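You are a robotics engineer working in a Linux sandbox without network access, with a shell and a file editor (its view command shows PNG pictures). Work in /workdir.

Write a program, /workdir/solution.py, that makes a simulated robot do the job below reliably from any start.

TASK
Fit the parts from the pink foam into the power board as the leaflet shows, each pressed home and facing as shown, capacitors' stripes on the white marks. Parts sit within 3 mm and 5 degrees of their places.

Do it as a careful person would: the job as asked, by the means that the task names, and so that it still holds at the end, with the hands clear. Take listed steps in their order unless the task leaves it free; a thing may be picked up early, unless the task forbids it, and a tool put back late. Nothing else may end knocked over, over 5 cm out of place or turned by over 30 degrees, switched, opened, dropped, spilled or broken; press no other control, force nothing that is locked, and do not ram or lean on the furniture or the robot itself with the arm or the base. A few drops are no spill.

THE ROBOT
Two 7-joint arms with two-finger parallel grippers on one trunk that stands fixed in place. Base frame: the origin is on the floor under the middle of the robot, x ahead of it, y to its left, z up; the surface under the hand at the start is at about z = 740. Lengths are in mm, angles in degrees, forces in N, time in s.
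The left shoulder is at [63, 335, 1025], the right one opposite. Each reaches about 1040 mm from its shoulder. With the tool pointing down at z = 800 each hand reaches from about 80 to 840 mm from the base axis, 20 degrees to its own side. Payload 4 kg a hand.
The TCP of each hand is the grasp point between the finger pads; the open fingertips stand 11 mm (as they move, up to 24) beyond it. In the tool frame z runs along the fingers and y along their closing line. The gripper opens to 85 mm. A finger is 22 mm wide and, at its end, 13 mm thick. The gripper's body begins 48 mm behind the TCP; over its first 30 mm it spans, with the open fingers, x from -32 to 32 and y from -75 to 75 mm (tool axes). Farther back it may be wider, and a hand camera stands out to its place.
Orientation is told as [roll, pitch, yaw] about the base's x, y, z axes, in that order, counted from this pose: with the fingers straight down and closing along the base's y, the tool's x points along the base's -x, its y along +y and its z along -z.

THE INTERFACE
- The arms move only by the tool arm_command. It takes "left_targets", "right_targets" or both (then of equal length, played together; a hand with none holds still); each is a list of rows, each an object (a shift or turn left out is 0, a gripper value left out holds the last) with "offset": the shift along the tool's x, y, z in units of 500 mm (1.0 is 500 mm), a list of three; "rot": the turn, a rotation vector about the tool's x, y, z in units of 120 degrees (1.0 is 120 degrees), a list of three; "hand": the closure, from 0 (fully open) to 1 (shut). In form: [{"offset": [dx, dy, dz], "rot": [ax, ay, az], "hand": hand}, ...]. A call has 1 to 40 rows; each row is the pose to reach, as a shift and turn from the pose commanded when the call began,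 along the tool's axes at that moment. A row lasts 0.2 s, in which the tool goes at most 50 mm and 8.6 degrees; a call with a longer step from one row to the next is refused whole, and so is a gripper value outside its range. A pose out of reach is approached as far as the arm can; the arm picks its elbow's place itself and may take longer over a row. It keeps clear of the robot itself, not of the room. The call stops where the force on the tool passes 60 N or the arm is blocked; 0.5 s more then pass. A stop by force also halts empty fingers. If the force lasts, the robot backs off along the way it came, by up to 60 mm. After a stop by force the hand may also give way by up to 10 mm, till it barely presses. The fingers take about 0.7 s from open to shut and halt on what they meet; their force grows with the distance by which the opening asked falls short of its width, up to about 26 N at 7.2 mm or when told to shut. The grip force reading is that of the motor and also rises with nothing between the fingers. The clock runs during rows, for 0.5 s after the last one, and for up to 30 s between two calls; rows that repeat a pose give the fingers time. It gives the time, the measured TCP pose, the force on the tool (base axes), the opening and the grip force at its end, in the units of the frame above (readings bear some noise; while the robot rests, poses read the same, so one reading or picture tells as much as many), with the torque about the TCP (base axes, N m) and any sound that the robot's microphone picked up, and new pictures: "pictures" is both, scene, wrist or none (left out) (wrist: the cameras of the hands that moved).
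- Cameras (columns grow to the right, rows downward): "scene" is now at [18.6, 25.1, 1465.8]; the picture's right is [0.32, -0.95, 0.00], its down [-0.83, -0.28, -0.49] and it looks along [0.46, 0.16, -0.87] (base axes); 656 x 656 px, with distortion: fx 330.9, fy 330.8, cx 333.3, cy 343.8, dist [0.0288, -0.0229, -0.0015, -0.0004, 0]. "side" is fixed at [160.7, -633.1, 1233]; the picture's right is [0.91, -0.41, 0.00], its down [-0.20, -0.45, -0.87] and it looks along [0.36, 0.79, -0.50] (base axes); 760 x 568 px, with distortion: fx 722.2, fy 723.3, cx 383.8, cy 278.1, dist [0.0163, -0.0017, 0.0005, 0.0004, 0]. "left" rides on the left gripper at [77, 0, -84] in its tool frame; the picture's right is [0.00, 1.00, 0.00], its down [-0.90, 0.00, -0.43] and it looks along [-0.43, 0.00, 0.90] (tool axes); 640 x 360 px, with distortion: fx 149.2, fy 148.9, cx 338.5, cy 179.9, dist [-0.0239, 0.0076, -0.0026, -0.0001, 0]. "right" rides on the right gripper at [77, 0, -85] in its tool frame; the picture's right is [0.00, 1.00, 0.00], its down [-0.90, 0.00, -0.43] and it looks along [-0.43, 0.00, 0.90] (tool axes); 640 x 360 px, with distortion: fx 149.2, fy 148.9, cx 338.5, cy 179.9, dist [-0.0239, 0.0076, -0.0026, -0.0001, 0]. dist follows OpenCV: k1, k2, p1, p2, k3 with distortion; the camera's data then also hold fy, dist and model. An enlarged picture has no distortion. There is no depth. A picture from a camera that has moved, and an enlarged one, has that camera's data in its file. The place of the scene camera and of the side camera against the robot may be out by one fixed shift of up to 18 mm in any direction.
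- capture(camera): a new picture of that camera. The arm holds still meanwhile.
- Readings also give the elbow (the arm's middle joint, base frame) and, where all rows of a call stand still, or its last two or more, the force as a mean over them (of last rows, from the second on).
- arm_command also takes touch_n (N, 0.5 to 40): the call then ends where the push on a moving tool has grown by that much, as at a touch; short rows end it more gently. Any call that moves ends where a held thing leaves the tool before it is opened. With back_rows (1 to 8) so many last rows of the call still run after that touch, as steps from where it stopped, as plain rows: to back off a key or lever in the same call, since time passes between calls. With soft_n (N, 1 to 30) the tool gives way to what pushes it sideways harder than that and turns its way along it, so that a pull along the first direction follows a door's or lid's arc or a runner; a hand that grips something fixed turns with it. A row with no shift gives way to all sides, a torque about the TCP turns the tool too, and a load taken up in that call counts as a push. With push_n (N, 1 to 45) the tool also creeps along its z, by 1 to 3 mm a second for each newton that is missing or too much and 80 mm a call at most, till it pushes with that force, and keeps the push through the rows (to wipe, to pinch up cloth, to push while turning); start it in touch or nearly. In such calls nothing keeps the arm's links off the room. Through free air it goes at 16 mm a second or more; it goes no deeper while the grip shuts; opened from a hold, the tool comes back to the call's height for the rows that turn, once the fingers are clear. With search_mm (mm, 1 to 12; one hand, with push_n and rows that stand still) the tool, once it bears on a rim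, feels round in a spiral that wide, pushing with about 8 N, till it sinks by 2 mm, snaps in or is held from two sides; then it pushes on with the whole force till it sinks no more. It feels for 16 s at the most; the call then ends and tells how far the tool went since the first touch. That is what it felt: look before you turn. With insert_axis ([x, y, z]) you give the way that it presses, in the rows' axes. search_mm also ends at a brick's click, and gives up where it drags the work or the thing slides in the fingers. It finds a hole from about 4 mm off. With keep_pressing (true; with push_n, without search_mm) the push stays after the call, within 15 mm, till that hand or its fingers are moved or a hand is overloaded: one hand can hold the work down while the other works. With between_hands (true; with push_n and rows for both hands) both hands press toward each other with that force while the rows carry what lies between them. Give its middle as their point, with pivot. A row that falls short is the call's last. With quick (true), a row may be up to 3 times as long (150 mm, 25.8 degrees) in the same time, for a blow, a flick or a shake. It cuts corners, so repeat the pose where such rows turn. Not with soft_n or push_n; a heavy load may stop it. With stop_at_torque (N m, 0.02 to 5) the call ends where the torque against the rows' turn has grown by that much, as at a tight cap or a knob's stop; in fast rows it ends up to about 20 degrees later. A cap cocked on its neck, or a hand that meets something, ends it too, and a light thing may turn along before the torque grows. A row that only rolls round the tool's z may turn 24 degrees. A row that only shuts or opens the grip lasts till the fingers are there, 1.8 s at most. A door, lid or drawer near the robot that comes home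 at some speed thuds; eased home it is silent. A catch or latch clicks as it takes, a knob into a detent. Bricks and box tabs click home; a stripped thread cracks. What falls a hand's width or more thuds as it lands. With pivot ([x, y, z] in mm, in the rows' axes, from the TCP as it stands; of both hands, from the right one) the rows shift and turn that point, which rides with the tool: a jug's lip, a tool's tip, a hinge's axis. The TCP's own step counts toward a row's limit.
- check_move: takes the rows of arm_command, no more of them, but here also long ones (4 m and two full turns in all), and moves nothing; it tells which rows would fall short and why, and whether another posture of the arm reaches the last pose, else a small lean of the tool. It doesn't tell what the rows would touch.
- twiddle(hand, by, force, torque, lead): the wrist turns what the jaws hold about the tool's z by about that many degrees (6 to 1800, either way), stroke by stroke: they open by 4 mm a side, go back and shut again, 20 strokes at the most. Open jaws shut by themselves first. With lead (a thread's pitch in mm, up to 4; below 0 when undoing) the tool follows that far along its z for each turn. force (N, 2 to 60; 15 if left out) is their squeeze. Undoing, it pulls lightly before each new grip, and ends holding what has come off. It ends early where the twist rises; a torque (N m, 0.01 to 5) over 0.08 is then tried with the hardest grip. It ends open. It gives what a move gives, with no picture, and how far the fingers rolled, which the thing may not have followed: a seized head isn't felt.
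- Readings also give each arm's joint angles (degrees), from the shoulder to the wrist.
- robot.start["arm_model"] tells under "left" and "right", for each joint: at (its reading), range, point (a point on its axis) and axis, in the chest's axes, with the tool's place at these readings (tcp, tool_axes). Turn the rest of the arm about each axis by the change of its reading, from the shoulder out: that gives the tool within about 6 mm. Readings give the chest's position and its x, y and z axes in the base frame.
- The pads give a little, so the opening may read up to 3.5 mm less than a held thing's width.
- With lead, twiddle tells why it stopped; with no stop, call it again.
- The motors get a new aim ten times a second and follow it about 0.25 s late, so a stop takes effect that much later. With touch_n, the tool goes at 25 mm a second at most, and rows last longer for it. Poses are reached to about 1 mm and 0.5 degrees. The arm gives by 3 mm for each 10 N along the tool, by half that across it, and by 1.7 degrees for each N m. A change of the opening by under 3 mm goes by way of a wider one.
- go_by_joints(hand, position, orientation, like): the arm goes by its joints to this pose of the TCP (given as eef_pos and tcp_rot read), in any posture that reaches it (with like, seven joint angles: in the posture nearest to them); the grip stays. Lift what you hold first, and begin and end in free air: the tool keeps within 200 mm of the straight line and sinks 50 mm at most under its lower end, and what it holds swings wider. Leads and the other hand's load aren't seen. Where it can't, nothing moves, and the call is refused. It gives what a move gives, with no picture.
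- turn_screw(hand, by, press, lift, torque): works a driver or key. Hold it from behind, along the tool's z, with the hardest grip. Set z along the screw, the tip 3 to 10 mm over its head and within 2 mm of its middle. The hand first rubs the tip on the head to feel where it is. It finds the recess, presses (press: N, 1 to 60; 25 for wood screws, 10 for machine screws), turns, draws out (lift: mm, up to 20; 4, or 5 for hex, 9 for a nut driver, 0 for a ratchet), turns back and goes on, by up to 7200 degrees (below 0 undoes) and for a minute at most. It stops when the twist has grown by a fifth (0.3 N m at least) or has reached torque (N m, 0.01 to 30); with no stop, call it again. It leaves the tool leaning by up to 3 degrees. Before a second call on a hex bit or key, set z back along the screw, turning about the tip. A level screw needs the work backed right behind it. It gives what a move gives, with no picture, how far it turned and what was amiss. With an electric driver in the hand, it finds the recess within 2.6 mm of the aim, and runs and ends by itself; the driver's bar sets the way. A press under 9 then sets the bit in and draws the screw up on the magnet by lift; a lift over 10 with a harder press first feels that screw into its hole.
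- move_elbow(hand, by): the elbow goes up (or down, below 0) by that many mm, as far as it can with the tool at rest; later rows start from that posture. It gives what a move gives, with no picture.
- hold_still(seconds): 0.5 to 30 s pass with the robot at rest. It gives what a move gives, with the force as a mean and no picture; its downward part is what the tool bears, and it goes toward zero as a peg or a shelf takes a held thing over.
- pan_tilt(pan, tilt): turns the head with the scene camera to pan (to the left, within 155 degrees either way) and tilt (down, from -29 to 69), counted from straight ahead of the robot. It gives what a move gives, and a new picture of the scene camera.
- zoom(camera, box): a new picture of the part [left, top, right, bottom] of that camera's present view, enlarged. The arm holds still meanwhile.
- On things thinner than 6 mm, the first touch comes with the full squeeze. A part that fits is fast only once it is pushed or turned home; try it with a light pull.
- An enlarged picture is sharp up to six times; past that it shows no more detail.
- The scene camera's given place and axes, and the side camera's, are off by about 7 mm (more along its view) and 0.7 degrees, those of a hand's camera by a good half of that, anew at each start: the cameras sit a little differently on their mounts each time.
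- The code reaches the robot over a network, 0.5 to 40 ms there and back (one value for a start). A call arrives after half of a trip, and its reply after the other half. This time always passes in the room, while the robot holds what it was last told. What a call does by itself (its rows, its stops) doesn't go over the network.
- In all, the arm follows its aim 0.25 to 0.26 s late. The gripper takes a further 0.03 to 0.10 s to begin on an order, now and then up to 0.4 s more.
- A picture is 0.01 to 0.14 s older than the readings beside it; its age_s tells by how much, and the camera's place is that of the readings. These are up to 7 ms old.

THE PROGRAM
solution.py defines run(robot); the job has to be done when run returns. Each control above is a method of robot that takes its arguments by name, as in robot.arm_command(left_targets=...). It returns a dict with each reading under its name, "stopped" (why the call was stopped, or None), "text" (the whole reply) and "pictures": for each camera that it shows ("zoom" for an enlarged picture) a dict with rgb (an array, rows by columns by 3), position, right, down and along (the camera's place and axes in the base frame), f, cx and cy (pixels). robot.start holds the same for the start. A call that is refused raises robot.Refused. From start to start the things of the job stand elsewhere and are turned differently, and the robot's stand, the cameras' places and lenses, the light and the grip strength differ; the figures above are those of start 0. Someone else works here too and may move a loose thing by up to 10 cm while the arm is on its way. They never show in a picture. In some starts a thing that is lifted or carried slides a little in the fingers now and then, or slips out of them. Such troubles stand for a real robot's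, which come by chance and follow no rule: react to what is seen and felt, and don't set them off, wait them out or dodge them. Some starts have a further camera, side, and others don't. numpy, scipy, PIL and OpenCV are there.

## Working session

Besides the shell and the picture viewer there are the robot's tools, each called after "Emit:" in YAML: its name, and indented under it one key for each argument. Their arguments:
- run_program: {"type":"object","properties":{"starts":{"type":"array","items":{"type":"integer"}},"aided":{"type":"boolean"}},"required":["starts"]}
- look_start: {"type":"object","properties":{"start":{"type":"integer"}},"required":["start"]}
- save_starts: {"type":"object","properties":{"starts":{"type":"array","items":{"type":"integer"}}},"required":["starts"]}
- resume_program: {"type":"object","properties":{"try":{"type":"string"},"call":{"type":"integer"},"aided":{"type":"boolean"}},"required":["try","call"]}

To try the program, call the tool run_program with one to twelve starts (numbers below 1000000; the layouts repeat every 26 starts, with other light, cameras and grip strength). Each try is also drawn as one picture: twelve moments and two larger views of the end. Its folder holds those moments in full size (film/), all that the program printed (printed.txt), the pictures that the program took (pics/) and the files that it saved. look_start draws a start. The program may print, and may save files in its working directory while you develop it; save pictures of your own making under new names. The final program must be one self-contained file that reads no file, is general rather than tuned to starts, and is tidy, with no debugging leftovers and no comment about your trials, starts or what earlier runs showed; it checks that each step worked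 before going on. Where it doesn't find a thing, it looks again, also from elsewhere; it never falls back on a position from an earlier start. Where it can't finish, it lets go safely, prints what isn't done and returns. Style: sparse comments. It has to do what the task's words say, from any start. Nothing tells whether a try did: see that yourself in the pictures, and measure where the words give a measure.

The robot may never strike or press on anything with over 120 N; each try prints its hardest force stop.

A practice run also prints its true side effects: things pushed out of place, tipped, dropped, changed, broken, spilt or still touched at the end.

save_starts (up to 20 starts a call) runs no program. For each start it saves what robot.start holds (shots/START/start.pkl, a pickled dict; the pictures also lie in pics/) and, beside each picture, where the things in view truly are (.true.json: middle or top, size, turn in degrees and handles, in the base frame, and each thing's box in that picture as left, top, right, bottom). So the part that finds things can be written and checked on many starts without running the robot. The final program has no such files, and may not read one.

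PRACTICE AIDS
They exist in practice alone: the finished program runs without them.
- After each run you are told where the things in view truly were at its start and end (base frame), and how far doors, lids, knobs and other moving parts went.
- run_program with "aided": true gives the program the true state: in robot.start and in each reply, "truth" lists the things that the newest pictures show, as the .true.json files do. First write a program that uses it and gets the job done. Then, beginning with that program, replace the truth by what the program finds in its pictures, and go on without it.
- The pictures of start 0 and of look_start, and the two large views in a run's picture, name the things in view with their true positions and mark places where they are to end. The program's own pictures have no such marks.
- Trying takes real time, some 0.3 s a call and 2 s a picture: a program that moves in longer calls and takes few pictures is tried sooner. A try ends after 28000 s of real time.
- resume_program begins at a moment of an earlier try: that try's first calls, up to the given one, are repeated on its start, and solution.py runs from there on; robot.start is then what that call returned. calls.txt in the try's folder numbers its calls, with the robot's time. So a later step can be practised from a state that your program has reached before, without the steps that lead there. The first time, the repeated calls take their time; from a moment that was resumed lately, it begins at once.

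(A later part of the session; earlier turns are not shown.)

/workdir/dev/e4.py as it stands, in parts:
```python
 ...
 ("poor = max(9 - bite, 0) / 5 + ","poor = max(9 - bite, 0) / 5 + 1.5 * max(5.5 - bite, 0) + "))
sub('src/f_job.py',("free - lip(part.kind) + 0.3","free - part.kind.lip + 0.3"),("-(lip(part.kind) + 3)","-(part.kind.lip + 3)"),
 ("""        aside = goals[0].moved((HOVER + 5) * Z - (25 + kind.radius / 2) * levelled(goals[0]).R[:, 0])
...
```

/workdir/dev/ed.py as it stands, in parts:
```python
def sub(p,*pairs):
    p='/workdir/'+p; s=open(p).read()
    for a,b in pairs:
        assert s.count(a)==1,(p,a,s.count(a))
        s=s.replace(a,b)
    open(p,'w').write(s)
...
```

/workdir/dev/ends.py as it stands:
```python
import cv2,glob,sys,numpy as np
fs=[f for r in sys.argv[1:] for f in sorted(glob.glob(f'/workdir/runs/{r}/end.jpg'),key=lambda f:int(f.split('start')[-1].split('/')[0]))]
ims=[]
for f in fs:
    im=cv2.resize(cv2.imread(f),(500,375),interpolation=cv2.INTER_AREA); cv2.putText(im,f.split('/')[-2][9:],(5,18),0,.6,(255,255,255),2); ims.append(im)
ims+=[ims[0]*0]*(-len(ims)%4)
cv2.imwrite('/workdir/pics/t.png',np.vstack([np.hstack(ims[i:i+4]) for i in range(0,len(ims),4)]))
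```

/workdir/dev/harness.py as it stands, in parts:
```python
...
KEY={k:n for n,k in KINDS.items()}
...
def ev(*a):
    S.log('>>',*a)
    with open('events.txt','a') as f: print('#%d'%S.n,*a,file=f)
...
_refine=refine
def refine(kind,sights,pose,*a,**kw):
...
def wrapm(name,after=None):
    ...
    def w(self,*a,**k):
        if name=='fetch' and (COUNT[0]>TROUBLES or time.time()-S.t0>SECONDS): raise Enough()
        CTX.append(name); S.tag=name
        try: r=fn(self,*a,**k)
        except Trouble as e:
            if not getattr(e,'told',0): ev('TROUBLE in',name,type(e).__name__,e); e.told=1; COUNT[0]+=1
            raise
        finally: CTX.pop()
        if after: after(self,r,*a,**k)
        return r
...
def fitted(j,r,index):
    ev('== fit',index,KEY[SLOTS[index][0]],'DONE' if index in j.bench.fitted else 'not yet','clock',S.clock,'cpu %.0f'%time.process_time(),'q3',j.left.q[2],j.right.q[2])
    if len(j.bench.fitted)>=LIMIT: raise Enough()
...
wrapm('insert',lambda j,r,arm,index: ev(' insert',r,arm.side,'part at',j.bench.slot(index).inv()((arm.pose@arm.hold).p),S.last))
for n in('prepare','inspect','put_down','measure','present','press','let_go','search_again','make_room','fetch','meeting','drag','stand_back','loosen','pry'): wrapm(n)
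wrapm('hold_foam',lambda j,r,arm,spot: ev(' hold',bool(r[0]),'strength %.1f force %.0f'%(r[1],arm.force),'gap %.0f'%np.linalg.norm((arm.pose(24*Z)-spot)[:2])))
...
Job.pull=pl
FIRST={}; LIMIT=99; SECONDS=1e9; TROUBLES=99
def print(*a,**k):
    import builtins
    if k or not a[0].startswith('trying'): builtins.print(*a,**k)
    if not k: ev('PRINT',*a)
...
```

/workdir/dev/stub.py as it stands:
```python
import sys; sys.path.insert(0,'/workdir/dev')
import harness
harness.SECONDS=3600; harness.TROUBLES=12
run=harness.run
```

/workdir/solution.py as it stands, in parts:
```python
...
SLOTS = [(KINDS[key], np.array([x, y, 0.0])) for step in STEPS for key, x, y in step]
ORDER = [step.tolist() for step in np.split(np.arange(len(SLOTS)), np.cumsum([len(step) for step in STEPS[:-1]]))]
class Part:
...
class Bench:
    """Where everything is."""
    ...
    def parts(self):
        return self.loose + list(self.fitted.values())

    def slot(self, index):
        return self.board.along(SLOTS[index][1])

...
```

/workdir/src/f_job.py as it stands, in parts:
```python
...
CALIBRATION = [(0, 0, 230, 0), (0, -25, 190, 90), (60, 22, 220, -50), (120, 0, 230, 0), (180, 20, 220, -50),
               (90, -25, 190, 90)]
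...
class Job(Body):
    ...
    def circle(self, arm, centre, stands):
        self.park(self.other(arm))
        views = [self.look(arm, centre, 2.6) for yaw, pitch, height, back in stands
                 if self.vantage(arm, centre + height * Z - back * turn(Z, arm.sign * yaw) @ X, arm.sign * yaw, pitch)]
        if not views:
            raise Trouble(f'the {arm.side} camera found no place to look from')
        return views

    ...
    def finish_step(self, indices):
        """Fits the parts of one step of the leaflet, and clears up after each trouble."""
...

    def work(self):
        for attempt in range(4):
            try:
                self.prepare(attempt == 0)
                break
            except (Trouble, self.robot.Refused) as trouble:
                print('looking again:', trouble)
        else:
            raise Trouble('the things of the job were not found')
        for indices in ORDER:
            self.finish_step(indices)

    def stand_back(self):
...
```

Emit:
run_program:
  starts: [126,128]

```text
start 126: the program ran to its end; ended at 1956 s after 1412 calls; force stops 0; side effects: none; picture: runs/037_start126/film.png
truly, at the start (base frame, mm): bare power board middle [487.0, 248.0, 755.0], turned 66.0 degrees; mains connector middle [349.0, -238.0, 745.0], turned 62.0 degrees; output connector middle [649.0, 41.0, 745.0], turned -107.0 degrees; mains capacitor middle [325.0, -7.0, 745.0], turned 32.0 degrees; mains capacitor middle [324.0, -97.0, 752.0], turned -7.0 degrees; film capacitor middle [624.0, -242.0, 744.0], turned 160.0 degrees; relay middle [346.0, -178.0, 747.0], turned -76.0 degrees; rectifier middle [494.0, -95.0, 760.0], turned -90.0 degrees; electrolytic capacitor middle [471.0, 29.0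, 746.0], turned -1.0 degrees; electrolytic capacitor middle [323.0, -132.0, 747.0], turned 13.0 degrees; electrolytic capacitor middle [350.0, -299.0, 748.0], turned -162.0 degrees; electrolytic capacitor middle [452.0, 53.0, 748.0], turned -73.0 degrees; electrolytic capacitor middle [477.0, -278.0, 748.0], turned 75.0 degrees; line choke middle [330.0, -71.0, 749.0], turned 173.0 degrees; line choke middle [334.0, -317.0, 749.0], turned 21.0 degrees; standby transformer middle [656.0, -14.0, 751.0], turned -110.0 degrees
truly, at the end (base frame, mm): bare power board middle [487.0, 248.0, 755.0], turned 66.0 degrees; mains connector middle [502.0, 129.0, 774.0], turned 66.0 degrees; output connector middle [512.0, 352.0, 774.0], turned 66.0 degrees; mains capacitor middle [518.0, 165.0, 776.0], turned -114.0 degrees; mains capacitor middle [429.0, 166.0, 776.0], turned -114.0 degrees; film capacitor middle [485.0, 195.0, 775.0], turned -114.0 degrees; relay middle [537.0, 207.0, 777.0], turned 66.0 degrees; rectifier middle [410.0, 228.0, 777.0], turned 66.0 degrees; electrolytic capacitor middle [586.0, 317.0, 778.0], turned 66.0 degrees; electrolytic capacitor middle [572.0, 285.0, 778.0], turned 66.0 degrees; electrolytic capacitor middle [496.0, 316.0, 780.0], turned 66.0 degrees; electrolytic capacitor middle [547.0, 333.0, 780.0], turned 66.0 degrees; electrolytic capacitor middle [532.0, 300.0, 780.0], turned 66.0 degrees; line choke middle [391.0, 184.0, 779.0], turned 66.0 degrees; line choke middle [466.0, 151.0, 779.0], turned 66.0 degrees; standby transformer middle [555.0, 248.0, 777.0], turned 66.0 degrees
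trying again: the line choke is not where it was seen
trying again: a part slipped out of the fingers
trying again: the bulk capacitor sticks fast
trying again: there is no way to seat the bulk capacitor
all parts are fitted

start 128: the program ran to its end; ended at 1969 s after 1391 calls; force stops 0; side effects: none; picture: runs/037_start128/film.png
truly, at the start (base frame, mm): bare power board middle [407.0, 123.0, 755.0], turned -88.0 degrees; mains connector middle [574.0, -208.0, 745.0], turned 90.0 degrees; output connector middle [273.0, -155.0, 745.0], turned 136.0 degrees; mains capacitor middle [263.0, -319.0, 745.0], turned -75.0 degrees; mains capacitor middle [339.0, -410.0, 745.0], turned 110.0 degrees; film capacitor middle [313.0, -353.0, 749.0], turned -102.0 degrees; relay middle [559.0, -375.0, 747.0], turned 14.0 degrees; rectifier middle [443.0, -195.0, 760.0], turned -90.0 degrees; electrolytic capacitor middle [568.0, -65.0, 747.0], turned 33.0 degrees; electrolytic capacitor middle [558.0, -311.0, 747.0], turned 58.0 degrees; electrolytic capacitor middle [598.0, 89.0, 748.0], turned -42.0 degrees; electrolytic capacitor middle [550.0, 12.0, 748.0], turned 138.0 degrees; electrolytic capacitor middle [352.0, -64.0, 748.0], turned -38.0 degrees; line choke middle [355.0, -259.0, 762.0], turned 83.0 degrees; line choke middle [453.0, -65.0, 749.0], turned 171.0 degrees; standby transformer middle [598.0, -254.0, 751.0], turned -5.0 degrees
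truly, at the end (base frame, mm): bare power board middle [407.0, 123.0, 755.0], turned -88.0 degrees; mains connector middle [341.0, 224.0, 773.0], turned 92.0 degrees; output connector middle [431.0, 20.0, 773.0], turned 92.0 degrees; mains capacitor middle [423.0, 222.0, 776.0], turned -88.0 degrees; mains capacitor middle [343.0, 185.0, 776.0], turned -88.0 degrees; film capacitor middle [385.0, 173.0, 775.0], turned -88.0 degrees; relay middle [345.0, 139.0, 777.0], turned 92.0 degrees; rectifier middle [467.0, 175.0, 777.0], turned -88.0 degrees; electrolytic capacitor middle [348.0, 53.0, 778.0], turned -88.0 degrees; electrolytic capacitor middle [349.0, 19.0, 778.0], turned -88.0 degrees; electrolytic capacitor middle [390.0, 57.0, 780.0], turned -88.0 degrees; electrolytic capacitor middle [430.0, 58.0, 780.0], turned -88.0 degrees; electrolytic capacitor middle [391.0, 20.0, 780.0], turned -88.0 degrees; line choke middle [383.0, 221.0, 779.0], turned 92.0 degrees; line choke middle [465.0, 224.0, 779.0], turned 92.0 degrees; standby transformer middle [346.0, 93.0, 777.0], turned -88.0 degrees
trying again: the fingers did not close on the output connector as planned
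trying again: the output connector is not where it was seen
trying again: the left arm found no way
all parts are fitted
```

```bash
cd /workdir; ls runs/037_start126 runs/037_start126/film; ls runs/037_start126/pics | wc -l; du -sh runs; df -h . | tail -1
```

```text
runs/037_start126:
calls.txt
film
film.png
pics
printed.txt
solution.py

runs/037_start126/film:
00_0s.png
01_54s.png
02_118s.png
03_194s.png
04_306s.png
05_471s.png
06_721s.png
07_890s.png
08_1103s.png
09_1357s.png
10_1673s.png
11_1956s.png
570
3.4G	runs
/dev/vda        252G  5.2G   77G   7% /
```

View /workdir/runs/037_start126/film.png

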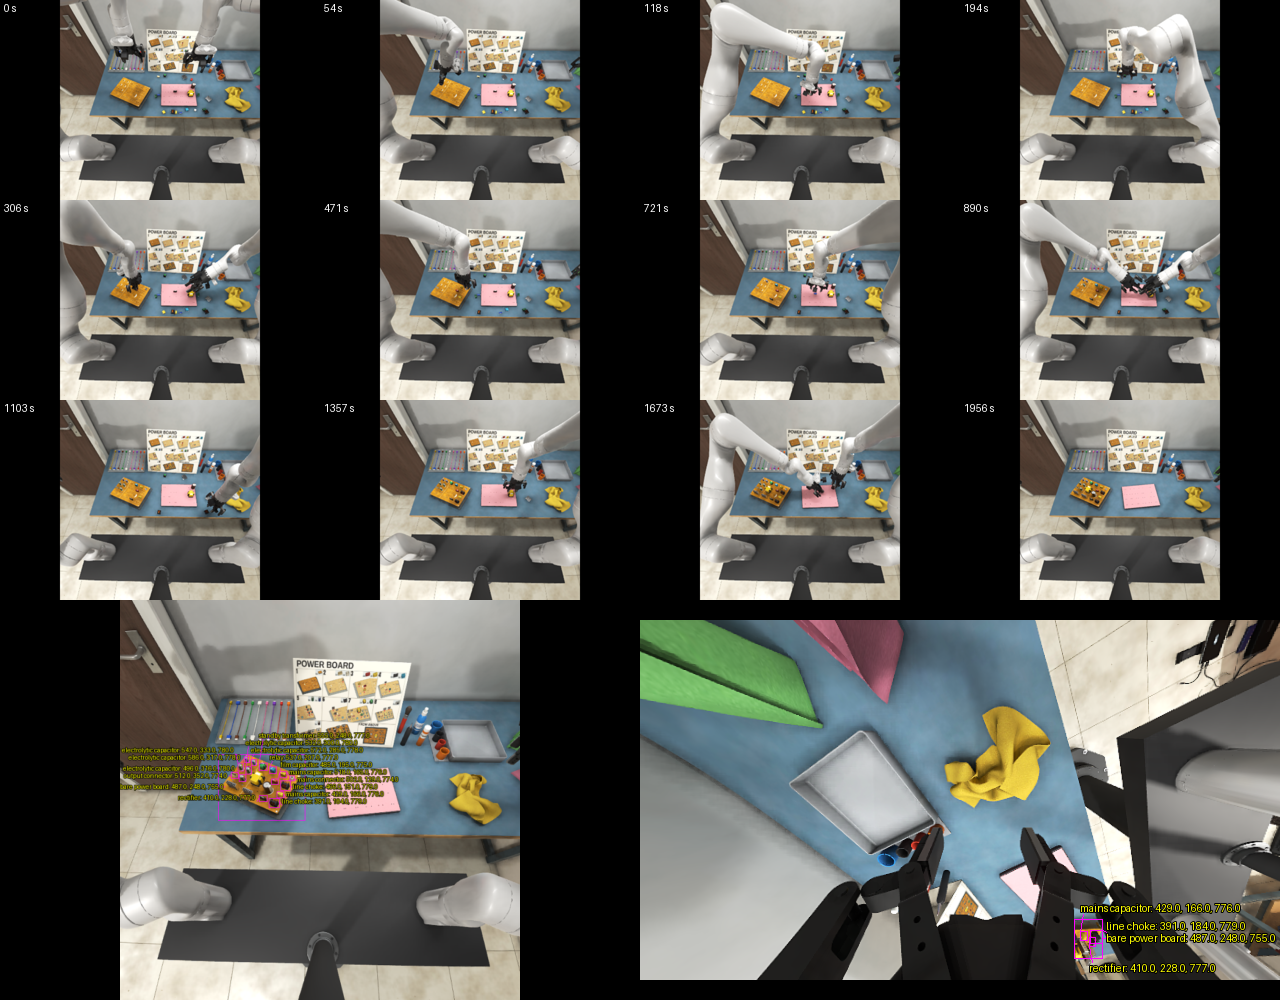

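```bash
cd /workdir; wc runs/037_start126/calls.txt; sed -n '1,3p' runs/037_start126/calls.txt | cut -c1-250; grep -n "hold_still" runs/037_start126/calls.txt | tail -32 | cut -c1-200 | awk '{printf "%s | ", $0} END {print ""}' | cut -c1-2500; ls runs/037_start126/pics | tail -5
```

```text
 1412  5648 32695 runs/037_start126/calls.txt
1 3.2 s arm_command
2 4.3 s move_elbow
3 6.1 s arm_command
1288:1288 1743.9 s hold_still | 1289:1289 1746.4 s hold_still | 1290:1290 1748.9 s hold_still | 1292:1292 1752.5 s hold_still | 1293:1293 1755.0 s hold_still | 1294:1294 1757.5 s hold_still | 1295:1295 1760.0 s hold_still | 1296:1296 1762.5 s hold_still | 1298:1298 1766.1 s hold_still | 1299:1299 1768.6 s hold_still | 1300:1300 1771.1 s hold_still | 1301:1301 1773.6 s hold_still | 1302:1302 1776.1 s hold_still | 1304:1304 1779.7 s hold_still | 1305:1305 1782.2 s hold_still | 1306:1306 1784.8 s hold_still | 1307:1307 1787.3 s hold_still | 1308:1308 1789.8 s hold_still | 1310:1310 1793.0 s hold_still | 1312:1312 1796.2 s hold_still | 1314:1314 1799.4 s hold_still | 1316:1316 1802.6 s hold_still | 1318:1318 1805.8 s hold_still | 1320:1320 1809.0 s hold_still | 1322:1322 1812.2 s hold_still | 1324:1324 1815.4 s hold_still | 1326:1326 1818.6 s hold_still | 1328:1328 1821.8 s hold_still | 1330:1330 1825.1 s hold_still | 1332:1332 1828.3 s hold_still | 1334:1334 1831.5 s hold_still | 1372:1372 1890.9 s hold_still | 
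985_zoom.png
986_zoom.json
986_zoom.png
989_zoom.json
989_zoom.png
```

```bash
cd /workdir; cat > /tmp/e.py <<'E'
from ed import *
sub('src/f_job.py',
('''    def work(self):''','''    def seen_in_place(self, part, views):
        sights = self.bench.sights(part.kind, views, part.middle, without=part)
        return not sights or refine(part.kind, sights, part.pose, (1, 1, 1, 1, 1, 1), bands=(1.4, 0.8))[1] > -1

    def review(self):
        """Looks over the board, and strikes what is not in its place off the list of fitted parts."""
        bench, views = self.bench, self.circle(self.left, self.bench.board.p, CALIBRATION[::2])
        bench.fitted = {index: part for index, part in bench.fitted.items() if self.seen_in_place(part, views)}

    def work(self):'''),
('''        for indices in ORDER:
            self.finish_step(indices)
''','''        for _ in range(2):
            for indices in ORDER:
                self.finish_step(indices)
            self.review()
            if len(self.bench.fitted) == len(SLOTS):
                break
'''))
sub('dev/harness.py',
('''FIRST={}; LIMIT''','''def slot_scores(b,views,parts):
    out=[]
    for part in parts:
        sights=b.sights(part.kind,views,part.middle,without=part)
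        out.append('%s:%.2f'%(KEY[part.kind],_refine(part.kind,sights,part.pose,(1,1,1,1,1,1),bands=(1.4,0.8))[1] if sights else 9))
    return ' '.join(out)
_pb=Bench.place_board
def pb(self,views,doubt):
    _pb(self,views,doubt)
    if doubt>90: ev('NULL',slot_scores(self,views[::2],[Part(SLOTS[i][0],self.slot(i)) for i in range(len(SLOTS))]))
Bench.place_board=pb
_sp=Job.seen_in_place
def sp(self,part,views):
    if part is self.bench.fitted.get(0): ev('REVIEW',len(views),slot_scores(self.bench,views,[self.bench.fitted[i] for i in sorted(self.bench.fitted)]))
    return _sp(self,part,views)
Job.seen_in_place=sp
FIRST={}; LIMIT'''),
("'loosen','pry'): wrapm(n)","'loosen','pry','review'): wrapm(n)"))
E
dev/py /tmp/e.py; cd dev; ./fk 1 2>&1 | tail -3; cd ..; cp dev/stub.py solution.py; sed -i 's/SECONDS=3600/SECONDS=4200/' solution.py; cat solution.py
```

```text
1 == 1
1    19 t 1263 cpu 25 arms gap 144 AC:mL12 CX:mL3 C2:mL3 T1:fR2
import sys; sys.path.insert(0,'/workdir/dev')
import harness
harness.SECONDS=4200; harness.TROUBLES=12
run=harness.run
```

Emit:
run_program:
  starts: [130,135,139,141,142,143,144,147,148,151,152,153]
  aided: true

```text
start 130: the program ran to its end; ended at 1562 s after 1135 calls; force stops 0; side effects: none; picture: runs/038_start130/film.png
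truly, at the start (base frame, mm): bare power board middle [434.0, 380.0, 755.0], turned -143.0 degrees; mains connector middle [585.0, 54.0, 745.0], turned -49.0 degrees; output connector middle [291.0, 69.0, 745.0], turned -157.0 degrees; mains capacitor middle [356.0, -155.0, 759.0], turned -28.0 degrees; mains capacitor middle [554.0, 177.0, 745.0], turned -67.0 degrees; film capacitor middle [310.0, -204.0, 744.0], turned 28.0 degrees; relay middle [593.0, -47.0, 747.0], turned -101.0 degrees; rectifier middle [443.0, 5.0, 760.0], turned -90.0 degrees; electrolytic capacitor middle [520.0, 30.0, 761.0], turned -90.0 degrees; electrolytic capacitor middle [449.0, 145.0, 747.0], turned 79.0 degrees; electrolytic capacitor middle [266.0, 24.0, 748.0], turned 142.0 degrees; electrolytic capacitor middle [307.0, 140.0, 748.0], turned 120.0 degrees; electrolytic capacitor middle [485.0, 166.0, 748.0], turned 96.0 degrees; line choke middle [301.0, -5.0, 749.0], turned -80.0 degrees; line choke middle [366.0, -200.0, 749.0], turned 36.0 degrees; standby transformer middle [551.0, -53.0, 751.0], turned 56.0 degrees
truly, at the end (base frame, mm): bare power board middle [434.0, 381.0, 755.0], turned -143.0 degrees; mains connector middle [480.0, 492.0, 773.0], turned 37.0 degrees; output connector middle [363.0, 303.0, 773.0], turned 37.0 degrees; mains capacitor middle [449.0, 469.0, 776.0], turned -143.0 degrees; mains capacitor middle [525.0, 423.0, 776.0], turned -143.0 degrees; film capacitor middle [463.0, 427.0, 776.0], turned 37.0 degrees; relay middle [412.0, 441.0, 777.0], turned 37.0 degrees; rectifier middle [512.0, 361.0, 777.0], turned 37.0 degrees; electrolytic capacitor middle [316.0, 369.0, 778.0], turned -143.0 degrees; electrolytic capacitor middle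 [343.0, 390.0, 778.0], turned -143.0 degrees; electrolytic capacitor middle [393.0, 325.0, 780.0], turned -143.0 degrees; electrolytic capacitor middle [341.0, 336.0, 780.0], turned -143.0 degrees; electrolytic capacitor middle [370.0, 357.0, 780.0], turned -143.0 degrees; line choke middle [501.0, 455.0, 779.0], turned -143.0 degrees; line choke middle [550.0, 390.0, 779.0], turned -143.0 degrees; standby transformer middle [375.0, 414.0, 777.0], turned -143.0 degrees
all parts are fitted

start 135: the program ran to its end; ended at 1591 s after 1129 calls; force stops 0; side effects: none; picture: runs/038_start135/film.png
truly, at the start (base frame, mm): bare power board middle [455.0, 186.0, 755.0], turned -84.0 degrees; mains connector middle [611.0, -235.0, 745.0], turned 23.0 degrees; output connector middle [315.0, 17.0, 745.0], turned -22.0 degrees; mains capacitor middle [585.0, -164.0, 745.0], turned -143.0 degrees; mains capacitor middle [591.0, -67.0, 745.0], turned 15.0 degrees; film capacitor middle [513.0, -380.0, 744.0], turned -72.0 degrees; relay middle [310.0, -371.0, 747.0], turned 141.0 degrees; rectifier middle [443.0, -145.0, 760.0], turned -90.0 degrees; electrolytic capacitor middle [280.0, -244.0, 747.0], turned 136.0 degrees; electrolytic capacitor middle [536.0, -167.0, 746.0], turned -156.0 degrees; electrolytic capacitor middle [402.0, 21.0, 748.0], turned -77.0 degrees; electrolytic capacitor middle [274.0, 64.0, 748.0], turned 54.0 degrees; electrolytic capacitor middle [546.0, -10.0, 748.0], turned 141.0 degrees; line choke middle [283.0, -175.0, 749.0], turned 26.0 degrees; line choke middle [456.0, -9.0, 749.0], turned 163.0 degrees; standby transformer middle [386.0, -308.0, 760.0], turned 72.0 degrees
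truly, at the end (base frame, mm): bare power board middle [455.0, 186.0, 755.0], turned -84.0 degrees; mains connector middle [383.0, 283.0, 773.0], turned 96.0 degrees; output connector middle [485.0, 84.0, 773.0], turned 96.0 degrees; mains capacitor middle [465.0, 285.0, 776.0], turned -84.0 degrees; mains capacitor middle [387.0, 244.0, 776.0], turned 96.0 degrees; film capacitor middle [430.0, 233.0, 776.0], turned 96.0 degrees; relay middle [391.0, 198.0, 777.0], turned -84.0 degrees; rectifier middle [512.0, 242.0, 777.0], turned 96.0 degrees; electrolytic capacitor middle [400.0, 113.0, 778.0], turned -84.0 degrees; electrolytic capacitor middle [403.0, 78.0, 778.0], turned -84.0 degrees; electrolytic capacitor middle [442.0, 118.0, 780.0], turned -84.0 degrees; electrolytic capacitor middle [445.0, 82.0, 780.0], turned -84.0 degrees; electrolytic capacitor middle [481.0, 122.0, 780.0], turned -84.0 degrees; line choke middle [425.0, 282.0, 779.0], turned -84.0 degrees; line choke middle [507.0, 290.0, 779.0], turned -84.0 degrees; standby transformer middle [396.0, 153.0, 777.0], turned -84.0 degrees
all parts are fitted

start 139: the program ran to its end; ended at 1883 s after 1335 calls; force stops 0; side effects: none; picture: runs/038_start139/film.png
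truly, at the start (base frame, mm): bare power board middle [661.0, 229.0, 755.0], turned -72.0 degrees; mains connector middle [478.0, -227.0, 745.0], turned -31.0 degrees; output connector middle [549.0, 28.0, 745.0], turned 81.0 degrees; mains capacitor middle [775.0, -73.0, 745.0], turned -112.0 degrees; mains capacitor middle [486.0, -11.0, 745.0], turned -150.0 degrees; film capacitor middle [509.0, -197.0, 744.0], turned 89.0 degrees; relay middle [541.0, -409.0, 747.0], turned -80.0 degrees; rectifier middle [643.0, -145.0, 760.0], turned -90.0 degrees; electrolytic capacitor middle [489.0, -93.0, 746.0], turned -14.0 degrees; electrolytic capacitor middle [472.0, -82.0, 746.0], turned 160.0 degrees; electrolytic capacitor middle [474.0, -204.0, 748.0], turned 56.0 degrees; electrolytic capacitor middle [590.0, -19.0, 748.0], turned 5.0 degrees; electrolytic capacitor middle [745.0, -269.0, 748.0], turned -136.0 degrees; line choke middle [727.0, -204.0, 763.0], turned -162.0 degrees; line choke middle [742.0, 34.0, 749.0], turned -78.0 degrees; standby transformer middle [525.0, 35.0, 751.0], turned -68.0 degrees
truly, at the end (base frame, mm): bare power board middle [661.0, 229.0, 755.0], turned -72.0 degrees; mains connector middle [571.0, 307.0, 774.0], turned 108.0 degrees; output connector middle [713.0, 136.0, 773.0], turned 108.0 degrees; mains capacitor middle [651.0, 328.0, 776.0], turned -72.0 degrees; mains capacitor middle [583.0, 271.0, 776.0], turned -72.0 degrees; film capacitor middle [627.0, 270.0, 775.0], turned 108.0 degrees; relay middle [597.0, 227.0, 777.0], turned 108.0 degrees; rectifier middle [705.0, 295.0, 777.0], turned -72.0 degrees; electrolytic capacitor middle [634.0, 113.0, 778.0], turned -72.0 degrees; electrolytic capacitor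 middle [624.0, 145.0, 778.0], turned -72.0 degrees; electrolytic capacitor middle [701.0, 172.0, 780.0], turned -72.0 degrees; electrolytic capacitor middle [663.0, 160.0, 780.0], turned -72.0 degrees; electrolytic capacitor middle [674.0, 126.0, 780.0], turned -72.0 degrees; line choke middle [690.0, 341.0, 779.0], turned -72.0 degrees; line choke middle [612.0, 316.0, 779.0], turned 108.0 degrees; standby transformer middle [611.0, 183.0, 777.0], turned -72.0 degrees
all parts are fitted

start 141: the program ran to its end; ended at 2366 s after 1629 calls; force stops 0; side effects: none; picture: runs/038_start141/film.png
truly, at the start (base frame, mm): bare power board middle [353.0, 250.0, 755.0], turned -107.0 degrees; mains connector middle [353.0, -244.0, 757.0], turned -114.0 degrees; output connector middle [545.0, -105.0, 745.0], turned -126.0 degrees; mains capacitor middle [542.0, -31.0, 745.0], turned 62.0 degrees; mains capacitor middle [244.0, -154.0, 745.0], turned -83.0 degrees; film capacitor middle [288.0, -309.0, 744.0], turned -19.0 degrees; relay middle [358.0, 60.0, 747.0], turned 107.0 degrees; rectifier middle [393.0, -95.0, 760.0], turned -90.0 degrees; electrolytic capacitor middle [265.0, 43.0, 746.0], turned -148.0 degrees; electrolytic capacitor middle [508.0, -241.0, 746.0], turned -94.0 degrees; electrolytic capacitor middle [490.0, 34.0, 748.0], turned 154.0 degrees; electrolytic capacitor middle [228.0, -240.0, 748.0], turned 2.0 degrees; electrolytic capacitor middle [489.0, -16.0, 748.0], turned 92.0 degrees; line choke middle [235.0, -84.0, 749.0], turned -81.0 degrees; line choke middle [346.0, 16.0, 764.0], turned 151.0 degrees; standby transformer middle [234.0, -40.0, 751.0], turned 157.0 degrees
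truly, at the end (base frame, mm): bare power board middle [353.0, 250.0, 755.0], turned -107.0 degrees; mains connector middle [324.0, 366.0, 773.0], turned 73.0 degrees; output connector middle [342.0, 144.0, 773.0], turned -107.0 degrees; mains capacitor middle [401.0, 338.0, 776.0], turned -107.0 degrees; mains capacitor middle [312.0, 330.0, 776.0], turned 73.0 degrees; film capacitor middle [349.0, 304.0, 775.0], turned 73.0 degrees; relay middle [299.0, 286.0, 777.0], turned -107.0 degrees; rectifier middle [427.0, 280.0, 777.0], turned 73.0 degrees; electrolytic capacitor middle [274.0, 203.0, 778.0], turned -107.0 degrees; electrolytic capacitor middle [264.0, 170.0, 778.0], turned -107.0 degrees; electrolytic capacitor middle [304.0, 158.0, 780.0], turned -107.0 degrees; electrolytic capacitor middle [353.0, 181.0, 780.0], turned -107.0 degrees; electrolytic capacitor middle [315.0, 192.0, 780.0], turned -107.0 degrees; line choke middle [362.0, 350.0, 779.0], turned 73.0 degrees; line choke middle [441.0, 326.0, 779.0], turned 73.0 degrees; standby transformer middle [286.0, 241.0, 777.0], turned -107.0 degrees
all parts are fitted

start 142: the program ran to its end; ended at 1598 s after 1200 calls; force stops 0; side effects: none; picture: runs/038_start142/film.png
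truly, at the start (base frame, mm): bare power board middle [486.0, 295.0, 755.0], turned 161.0 degrees; mains connector middle [548.0, -271.0, 745.0], turned -47.0 degrees; output connector middle [310.0, -122.0, 745.0], turned 74.0 degrees; mains capacitor middle [500.0, -293.0, 745.0], turned -173.0 degrees; mains capacitor middle [391.0, -326.0, 745.0], turned -138.0 degrees; film capacitor middle [398.0, 96.0, 744.0], turned 39.0 degrees; relay middle [573.0, -223.0, 760.0], turned 118.0 degrees; rectifier middle [493.0, -95.0, 760.0], turned -90.0 degrees; electrolytic capacitor middle [352.0, 85.0, 746.0], turned -167.0 degrees; electrolytic capacitor middle [617.0, -235.0, 746.0], turned 157.0 degrees; electrolytic capacitor middle [343.0, -237.0, 748.0], turned -79.0 degrees; electrolytic capacitor middle [313.0, -50.0, 748.0], turned 85.0 degrees; electrolytic capacitor middle [499.0, -336.0, 748.0], turned -89.0 degrees; line choke middle [641.0, 81.0, 749.0], turned 36.0 degrees; line choke middle [522.0, 57.0, 749.0], turned -29.0 degrees; standby transformer middle [592.0, -26.0, 751.0], turned 66.0 degrees
truly, at the end (base frame, mm): bare power board middle [486.0, 295.0, 755.0], turned 161.0 degrees; mains connector middle [604.0, 320.0, 773.0], turned -19.0 degrees; output connector middle [382.0, 309.0, 773.0], turned -19.0 degrees; mains capacitor middle [573.0, 244.0, 776.0], turned 161.0 degrees; mains capacitor middle [567.0, 333.0, 776.0], turned -19.0 degrees; film capacitor middle [540.0, 298.0, 775.0], turned 161.0 degrees; relay middle [524.0, 348.0, 777.0], turned 161.0 degrees; rectifier middle [514.0, 220.0, 777.0], turned 161.0 degrees; electrolytic capacitor middle [442.0, 375.0, 778.0], turned 161.0 degrees; electrolytic capacitor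 middle [409.0, 386.0, 778.0], turned 161.0 degrees; electrolytic capacitor middle [430.0, 335.0, 780.0], turned 161.0 degrees; electrolytic capacitor middle [418.0, 297.0, 780.0], turned 161.0 degrees; electrolytic capacitor middle [396.0, 346.0, 780.0], turned 161.0 degrees; line choke middle [559.0, 204.0, 780.0], turned -19.0 degrees; line choke middle [586.0, 282.0, 779.0], turned -19.0 degrees; standby transformer middle [479.0, 362.0, 777.0], turned 161.0 degrees
all parts are fitted

start 143: the program ran to its end; ended at 1693 s after 1269 calls; force stops 0; side effects: none; picture: runs/038_start143/film.png
truly, at the start (base frame, mm): bare power board middle [420.0, 337.0, 755.0], turned -90.0 degrees; mains connector middle [314.0, -14.0, 745.0], turned 177.0 degrees; output connector middle [527.0, -99.0, 756.0], turned 28.0 degrees; mains capacitor middle [288.0, 34.0, 745.0], turned 175.0 degrees; mains capacitor middle [317.0, -221.0, 745.0], turned 169.0 degrees; film capacitor middle [564.0, -155.0, 744.0], turned -134.0 degrees; relay middle [266.0, -105.0, 747.0], turned 123.0 degrees; rectifier middle [443.0, 5.0, 760.0], turned -90.0 degrees; electrolytic capacitor middle [589.0, 245.0, 747.0], turned 18.0 degrees; electrolytic capacitor middle [373.0, 152.0, 747.0], turned 52.0 degrees; electrolytic capacitor middle [576.0, -190.0, 748.0], turned -85.0 degrees; electrolytic capacitor middle [542.0, -67.0, 748.0], turned -151.0 degrees; electrolytic capacitor middle [557.0, 5.0, 748.0], turned 10.0 degrees; line choke middle [465.0, 170.0, 749.0], turned 52.0 degrees; line choke middle [277.0, 61.0, 754.0], turned 84.0 degrees; standby transformer middle [524.0, 168.0, 751.0], turned 55.0 degrees
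truly, at the end (base frame, mm): bare power board middle [420.0, 337.0, 755.0], turned -90.0 degrees; mains connector middle [358.0, 440.0, 773.0], turned -90.0 degrees; output connector middle [441.0, 233.0, 773.0], turned -90.0 degrees; mains capacitor middle [440.0, 435.0, 776.0], turned 90.0 degrees; mains capacitor middle [358.0, 400.0, 776.0], turned 90.0 degrees; film capacitor middle [400.0, 386.0, 775.0], turned 90.0 degrees; relay middle [358.0, 354.0, 777.0], turned -90.0 degrees; rectifier middle [482.0, 388.0, 777.0], turned -90.0 degrees; electrolytic capacitor middle [359.0, 234.0, 778.0], turned -90.0 degrees; electrolytic capacitor middle [359.0, 268.0, 778.0], turned -90.0 degrees; electrolytic capacitor middle [401.0, 271.0, 780.0], turned -90.0 degrees; electrolytic capacitor middle [401.0, 234.0, 780.0], turned -90.0 degrees; electrolytic capacitor middle [441.0, 271.0, 780.0], turned -90.0 degrees; line choke middle [482.0, 435.0, 779.0], turned -90.0 degrees; line choke middle [400.0, 434.0, 779.0], turned -90.0 degrees; standby transformer middle [359.0, 308.0, 777.0], turned -90.0 degrees
all parts are fitted

start 144: the program ran to its end; ended at 1826 s after 1306 calls; force stops 0; side effects: none; picture: runs/038_start144/film.png
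truly, at the start (base frame, mm): bare power board middle [493.0, 188.0, 755.0], turned -1.0 degrees; mains connector middle [453.0, -16.0, 757.0], turned 114.0 degrees; output connector middle [613.0, 66.0, 745.0], turned 19.0 degrees; mains capacitor middle [335.0, -28.0, 745.0], turned -114.0 degrees; mains capacitor middle [619.0, -103.0, 745.0], turned 118.0 degrees; film capacitor middle [322.0, -216.0, 744.0], turned 76.0 degrees; relay middle [602.0, -151.0, 747.0], turned 78.0 degrees; rectifier middle [493.0, -45.0, 760.0], turned -90.0 degrees; electrolytic capacitor middle [348.0, 47.0, 746.0], turned -90.0 degrees; electrolytic capacitor middle [330.0, -250.0, 746.0], turned 96.0 degrees; electrolytic capacitor middle [463.0, -256.0, 748.0], turned -172.0 degrees; electrolytic capacitor middle [359.0, -95.0, 748.0], turned 14.0 degrees; electrolytic capacitor middle [334.0, -292.0, 748.0], turned 75.0 degrees; line choke middle [417.0, -249.0, 753.0], turned -138.0 degrees; line choke middle [617.0, -37.0, 749.0], turned 55.0 degrees; standby transformer middle [593.0, -6.0, 751.0], turned 67.0 degrees
truly, at the end (base frame, mm): bare power board middle [493.0, 188.0, 755.0], turned -1.0 degrees; mains connector middle [389.0, 128.0, 773.0], turned -1.0 degrees; output connector middle [598.0, 205.0, 774.0], turned 179.0 degrees; mains capacitor middle [428.0, 127.0, 776.0], turned -1.0 degrees; mains capacitor middle [396.0, 210.0, 776.0], turned 179.0 degrees; film capacitor middle [443.0, 169.0, 775.0], turned -1.0 degrees; relay middle [474.0, 126.0, 777.0], turned -1.0 degrees; rectifier middle [444.0, 251.0, 777.0], turned 179.0 degrees; electrolytic capacitor middle [560.0, 124.0, 778.0], turned -1.0 degrees; electrolytic capacitor middle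 [594.0, 123.0, 778.0], turned -1.0 degrees; electrolytic capacitor middle [559.0, 206.0, 780.0], turned -1.0 degrees; electrolytic capacitor middle [559.0, 166.0, 780.0], turned -1.0 degrees; electrolytic capacitor middle [595.0, 165.0, 780.0], turned -1.0 degrees; line choke middle [395.0, 170.0, 779.0], turned -1.0 degrees; line choke middle [397.0, 252.0, 779.0], turned -1.0 degrees; standby transformer middle [520.0, 125.0, 777.0], turned -1.0 degrees
all parts are fitted

start 147: the program ran to its end; ended at 2225 s after 1630 calls; force stops 0; side effects: none; picture: runs/038_start147/film.png
truly, at the start (base frame, mm): bare power board middle [417.0, 298.0, 755.0], turned -90.0 degrees; mains connector middle [277.0, -125.0, 745.0], turned -44.0 degrees; output connector middle [542.0, -167.0, 745.0], turned 74.0 degrees; mains capacitor middle [403.0, 37.0, 759.0], turned -81.0 degrees; mains capacitor middle [589.0, -214.0, 745.0], turned -98.0 degrees; film capacitor middle [288.0, -67.0, 744.0], turned 136.0 degrees; relay middle [476.0, 91.0, 747.0], turned 126.0 degrees; rectifier middle [443.0, -45.0, 760.0], turned -90.0 degrees; electrolytic capacitor middle [541.0, 105.0, 747.0], turned -78.0 degrees; electrolytic capacitor middle [279.0, 70.0, 747.0], turned 74.0 degrees; electrolytic capacitor middle [575.0, 9.0, 748.0], turned 89.0 degrees; electrolytic capacitor middle [444.0, -248.0, 748.0], turned -93.0 degrees; electrolytic capacitor middle [586.0, 114.0, 748.0], turned 18.0 degrees; line choke middle [575.0, -62.0, 749.0], turned 151.0 degrees; line choke middle [303.0, -13.0, 749.0], turned -87.0 degrees; standby transformer middle [262.0, 145.0, 751.0], turned 119.0 degrees
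truly, at the end (base frame, mm): bare power board middle [417.0, 298.0, 755.0], turned -90.0 degrees; mains connector middle [355.0, 401.0, 773.0], turned -90.0 degrees; output connector middle [437.0, 193.0, 773.0], turned 90.0 degrees; mains capacitor middle [437.0, 396.0, 776.0], turned 90.0 degrees; mains capacitor middle [355.0, 362.0, 776.0], turned 90.0 degrees; film capacitor middle [397.0, 348.0, 775.0], turned 90.0 degrees; relay middle [355.0, 316.0, 777.0], turned -90.0 degrees; rectifier middle [479.0, 347.0, 777.0], turned 90.0 degrees; electrolytic capacitor middle [355.0, 196.0, 778.0], turned -90.0 degrees; electrolytic capacitor middle [355.0, 230.0, 778.0], turned -90.0 degrees; electrolytic capacitor middle [397.0, 195.0, 780.0], turned -90.0 degrees; electrolytic capacitor middle [397.0, 232.0, 780.0], turned -90.0 degrees; electrolytic capacitor middle [437.0, 231.0, 780.0], turned -90.0 degrees; line choke middle [479.0, 395.0, 779.0], turned -90.0 degrees; line choke middle [397.0, 395.0, 779.0], turned -90.0 degrees; standby transformer middle [355.0, 270.0, 777.0], turned -90.0 degrees
all parts are fitted

start 148: the program ran to its end; ended at 1747 s after 1333 calls; force stops 0; side effects: none; picture: runs/038_start148/film.png
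truly, at the start (base frame, mm): bare power board middle [423.0, 250.0, 755.0], turned -90.0 degrees; mains connector middle [444.0, -262.0, 745.0], turned 10.0 degrees; output connector middle [304.0, -250.0, 745.0], turned -41.0 degrees; mains capacitor middle [591.0, 219.0, 745.0], turned -146.0 degrees; mains capacitor middle [407.0, -230.0, 745.0], turned 109.0 degrees; film capacitor middle [489.0, -284.0, 744.0], turned -98.0 degrees; relay middle [345.0, -252.0, 747.0], turned 95.0 degrees; rectifier middle [443.0, -45.0, 760.0], turned -90.0 degrees; electrolytic capacitor middle [446.0, -227.0, 746.0], turned 165.0 degrees; electrolytic capacitor middle [579.0, -65.0, 746.0], turned 43.0 degrees; electrolytic capacitor middle [280.0, 173.0, 748.0], turned -174.0 degrees; electrolytic capacitor middle [256.0, -162.0, 748.0], turned 64.0 degrees; electrolytic capacitor middle [608.0, -121.0, 748.0], turned 123.0 degrees; line choke middle [277.0, -81.0, 753.0], turned -80.0 degrees; line choke middle [399.0, 84.0, 749.0], turned 94.0 degrees; standby transformer middle [599.0, -195.0, 751.0], turned -30.0 degrees
truly, at the end (base frame, mm): bare power board middle [423.0, 250.0, 755.0], turned -90.0 degrees; mains connector middle [361.0, 353.0, 773.0], turned -90.0 degrees; output connector middle [443.0, 147.0, 774.0], turned 90.0 degrees; mains capacitor middle [443.0, 348.0, 776.0], turned 90.0 degrees; mains capacitor middle [361.0, 314.0, 776.0], turned 90.0 degrees; film capacitor middle [403.0, 300.0, 775.0], turned -90.0 degrees; relay middle [361.0, 268.0, 777.0], turned -90.0 degrees; rectifier middle [485.0, 300.0, 777.0], turned 90.0 degrees; electrolytic capacitor middle [361.0, 182.0, 778.0], turned -90.0 degrees; electrolytic capacitor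 middle [361.0, 148.0, 778.0], turned -90.0 degrees; electrolytic capacitor middle [443.0, 184.0, 780.0], turned -90.0 degrees; electrolytic capacitor middle [403.0, 184.0, 780.0], turned -90.0 degrees; electrolytic capacitor middle [403.0, 148.0, 780.0], turned -90.0 degrees; line choke middle [403.0, 348.0, 779.0], turned -90.0 degrees; line choke middle [485.0, 348.0, 779.0], turned -90.0 degrees; standby transformer middle [361.0, 222.0, 777.0], turned -90.0 degrees
all parts are fitted

start 151: the program ran to its end; ended at 1725 s after 1234 calls; force stops 0; side effects: none; picture: runs/038_start151/film.png
truly, at the start (base frame, mm): bare power board middle [440.0, 300.0, 755.0], turned -96.0 degrees; mains connector middle [522.0, -294.0, 745.0], turned 132.0 degrees; output connector middle [237.0, -167.0, 745.0], turned 14.0 degrees; mains capacitor middle [536.0, -30.0, 745.0], turned 149.0 degrees; mains capacitor middle [516.0, -112.0, 745.0], turned 20.0 degrees; film capacitor middle [291.0, 70.0, 744.0], turned 38.0 degrees; relay middle [219.0, -114.0, 747.0], turned 33.0 degrees; rectifier middle [393.0, -95.0, 760.0], turned -90.0 degrees; electrolytic capacitor middle [258.0, -228.0, 746.0], turned -89.0 degrees; electrolytic capacitor middle [231.0, -30.0, 746.0], turned 63.0 degrees; electrolytic capacitor middle [454.0, -265.0, 752.0], turned -6.0 degrees; electrolytic capacitor middle [385.0, -317.0, 748.0], turned 103.0 degrees; electrolytic capacitor middle [282.0, -310.0, 748.0], turned -44.0 degrees; line choke middle [308.0, -257.0, 762.0], turned 118.0 degrees; line choke middle [454.0, 44.0, 749.0], turned 25.0 degrees; standby transformer middle [248.0, 71.0, 751.0], turned -171.0 degrees
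truly, at the end (base frame, mm): bare power board middle [440.0, 300.0, 755.0], turned -96.0 degrees; mains connector middle [389.0, 408.0, 773.0], turned -96.0 degrees; output connector middle [449.0, 195.0, 774.0], turned -96.0 degrees; mains capacitor middle [470.0, 395.0, 776.0], turned 84.0 degrees; mains capacitor middle [385.0, 370.0, 776.0], turned 84.0 degrees; film capacitor middle [425.0, 351.0, 775.0], turned 84.0 degrees; relay middle [380.0, 324.0, 777.0], turned -96.0 degrees; rectifier middle [507.0, 343.0, 777.0], turned 84.0 degrees; electrolytic capacitor middle [368.0, 204.0, 778.0], turned -96.0 degrees; electrolytic capacitor middle [371.0, 238.0, 778.0], turned -96.0 degrees; electrolytic capacitor middle [410.0, 201.0, 780.0], turned -96.0 degrees; electrolytic capacitor middle [413.0, 236.0, 780.0], turned -96.0 degrees; electrolytic capacitor middle [453.0, 232.0, 780.0], turned -96.0 degrees; line choke middle [430.0, 399.0, 779.0], turned -96.0 degrees; line choke middle [512.0, 391.0, 779.0], turned -96.0 degrees; standby transformer middle [375.0, 278.0, 777.0], turned -96.0 degrees
all parts are fitted

start 152: the program ran to its end; ended at 1799 s after 1289 calls; force stops 0; side effects: none; picture: runs/038_start152/film.png
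truly, at the start (base frame, mm): bare power board middle [487.0, 248.0, 755.0], turned 66.0 degrees; mains connector middle [349.0, -238.0, 745.0], turned 62.0 degrees; output connector middle [649.0, 41.0, 745.0], turned -107.0 degrees; mains capacitor middle [325.0, -7.0, 745.0], turned 32.0 degrees; mains capacitor middle [324.0, -97.0, 752.0], turned -7.0 degrees; film capacitor middle [624.0, -242.0, 744.0], turned 160.0 degrees; relay middle [346.0, -178.0, 747.0], turned -76.0 degrees; rectifier middle [494.0, -95.0, 760.0], turned -90.0 degrees; electrolytic capacitor middle [471.0, 29.0, 746.0], turned -1.0 degrees; electrolytic capacitor middle [323.0, -132.0, 747.0], turned 13.0 degrees; electrolytic capacitor middle [350.0, -299.0, 748.0], turned -162.0 degrees; electrolytic capacitor middle [452.0, 53.0, 748.0], turned -73.0 degrees; electrolytic capacitor middle [477.0, -278.0, 748.0], turned 75.0 degrees; line choke middle [330.0, -71.0, 749.0], turned 173.0 degrees; line choke middle [334.0, -317.0, 749.0], turned 21.0 degrees; standby transformer middle [656.0, -14.0, 751.0], turned -110.0 degrees
truly, at the end (base frame, mm): bare power board middle [487.0, 248.0, 755.0], turned 66.0 degrees; mains connector middle [502.0, 129.0, 773.0], turned -114.0 degrees; output connector middle [512.0, 351.0, 773.0], turned 66.0 degrees; mains capacitor middle [518.0, 164.0, 776.0], turned -114.0 degrees; mains capacitor middle [429.0, 167.0, 776.0], turned -114.0 degrees; film capacitor middle [485.0, 194.0, 775.0], turned -114.0 degrees; relay middle [537.0, 206.0, 777.0], turned 66.0 degrees; rectifier middle [410.0, 228.0, 777.0], turned 66.0 degrees; electrolytic capacitor middle [586.0, 316.0, 778.0], turned 66.0 degrees; electrolytic capacitor middle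 [572.0, 285.0, 778.0], turned 66.0 degrees; electrolytic capacitor middle [496.0, 317.0, 780.0], turned 66.0 degrees; electrolytic capacitor middle [533.0, 300.0, 780.0], turned 66.0 degrees; electrolytic capacitor middle [547.0, 333.0, 780.0], turned 66.0 degrees; line choke middle [391.0, 184.0, 779.0], turned -114.0 degrees; line choke middle [466.0, 151.0, 779.0], turned 66.0 degrees; standby transformer middle [555.0, 248.0, 777.0], turned 66.0 degrees
all parts are fitted

start 153: the program ran to its end; ended at 1623 s after 1178 calls; force stops 0; side effects: none; picture: runs/038_start153/film.png
truly, at the start (base frame, mm): bare power board middle [504.0, 301.0, 755.0], turned 98.0 degrees; mains connector middle [612.0, -245.0, 745.0], turned -105.0 degrees; output connector middle [650.0, -214.0, 745.0], turned -125.0 degrees; mains capacitor middle [366.0, 54.0, 745.0], turned -45.0 degrees; mains capacitor middle [443.0, -325.0, 745.0], turned 38.0 degrees; film capacitor middle [337.0, -218.0, 744.0], turned 88.0 degrees; relay middle [598.0, -11.0, 747.0], turned -153.0 degrees; rectifier middle [493.0, -95.0, 760.0], turned -90.0 degrees; electrolytic capacitor middle [443.0, -292.0, 746.0], turned -158.0 degrees; electrolytic capacitor middle [428.0, 51.0, 747.0], turned -103.0 degrees; electrolytic capacitor middle [483.0, -370.0, 748.0], turned -83.0 degrees; electrolytic capacitor middle [352.0, -311.0, 748.0], turned -151.0 degrees; electrolytic capacitor middle [344.0, -116.0, 748.0], turned -116.0 degrees; line choke middle [495.0, 37.0, 749.0], turned -163.0 degrees; line choke middle [617.0, -148.0, 749.0], turned 148.0 degrees; standby transformer middle [337.0, -17.0, 751.0], turned 177.0 degrees
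truly, at the end (base frame, mm): bare power board middle [504.0, 301.0, 755.0], turned 98.0 degrees; mains connector middle [580.0, 207.0, 773.0], turned -82.0 degrees; output connector middle [470.0, 401.0, 773.0], turned -82.0 degrees; mains capacitor middle [574.0, 246.0, 776.0], turned 98.0 degrees; mains capacitor middle [498.0, 200.0, 776.0], turned 98.0 degrees; film capacitor middle [531.0, 254.0, 775.0], turned -82.0 degrees; relay middle [568.0, 291.0, 777.0], turned -82.0 degrees; rectifier middle [450.0, 243.0, 777.0], turned -82.0 degrees; electrolytic capacitor middle [552.0, 410.0, 778.0], turned 98.0 degrees; electrolytic capacitor middle [556.0, 377.0, 778.0], turned 98.0 degrees; electrolytic capacitor middle [510.0, 405.0, 780.0], turned 98.0 degrees; electrolytic capacitor middle [475.0, 364.0, 780.0], turned 98.0 degrees; electrolytic capacitor middle [515.0, 369.0, 780.0], turned 98.0 degrees; line choke middle [537.0, 207.0, 779.0], turned 98.0 degrees; line choke middle [456.0, 195.0, 779.0], turned 98.0 degrees; standby transformer middle [562.0, 337.0, 777.0], turned 98.0 degrees
all parts are fitted
```

```bash
cd /workdir; grep -h "VERDICT" runs/038_*/events.txt | cut -d' ' -f2-9 | sort | uniq -c; for d in runs/038_*; do echo "${d#runs/038_start}: $(grep TROUBLE $d/events.txt | sed -E 's/TROUBLE in //; s/ (Trouble|Lost) the / /' | cut -c1-70 | tr '\n' ';')"; done; python3 - <<'E'
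import glob,re,collections,numpy as np
for tag in('NULL','REVIEW'):
    v=collections.defaultdict(list)
    for f in glob.glob('/workdir/runs/038_*/events.txt'):
        for l in open(f):
            if ' '+tag in l:
                for k,s in re.findall(r'(\w+):(-?[\d.]+)',l): v[k].append(float(s))
    print(tag,' '.join('%s %.2f/%.2f/%.2f'%(k,min(x),np.median(x),max(x)) for k,x in v.items()))
E
dev/py ends.py '038_*'
```

```text
     12 VERDICT 15 good of 15 fitted 19
130: #462 loosen blue capacitor sticks fast;
135: 
139: 
141: #326 loosen mains connector sticks fast;#771 pick Trouble a finger met something beside the relay;#787 pick Trouble a finger met something beside the relay;#805 pick Trouble a finger met something beside the relay;
142: 
143: 
144: #138 loosen left arm was held up: stopped in row 1 (left hand): the he;#205 hand_over taking hand did not close on the mains connector as pla;
147: #160 insert Trouble a part slipped out of the fingers;#169 inspect output connector is not where it was seen;#399 insert Trouble a part slipped out of the fingers;#513 loosen mains capacitor sticks fast;#1227 pick right arm was held up: stopped in row 1 (right hand): the h;#1254 hand_over Trouble a part slipped out of the fingers;#1268 inspect heat sink is not where it was seen;#1407 insert Trouble a part slipped out of the fingers;#1459 insert Trouble a part slipped out of the fingers;#1469 inspect heat sink is not where it was seen;
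148: #205 insert Trouble a part slipped out of the fingers;#215 inspect film capacitor is not where it was seen;#944 pick Trouble a finger met something beside the line choke;
151: 
152: #415 pick relay has moved;#1188 loosen bulk capacitor sticks fast;
153: 
NULL AC -0.12/-0.10/9.00 DC -0.10/-0.04/0.02 C4 -0.13/-0.10/-0.08 CX -0.14/-0.10/-0.05 BD -0.14/-0.11/-0.08 RY -0.14/-0.10/-0.09 C3 -0.13/-0.06/9.00 C2 -0.14/-0.08/-0.02 LF -0.22/-0.15/-0.12 T2 -0.16/-0.13/-0.09 T1 -0.23/-0.20/-0.17 HS -0.20/-0.16/-0.10 C1 -0.17/-0.15/-0.13
REVIEW AC 0.12/0.24/9.00 DC 0.15/0.17/0.24 C4 0.20/0.26/0.30 CX 0.19/0.29/0.33 BD 0.12/0.17/0.20 RY 0.21/0.28/0.31 C3 0.14/0.24/9.00 C2 0.07/0.21/0.32 LF 0.20/0.29/0.40 T2 0.21/0.27/0.33 T1 0.28/0.35/0.39 HS 0.08/0.14/0.20 C1 0.24/0.32/0.36
```

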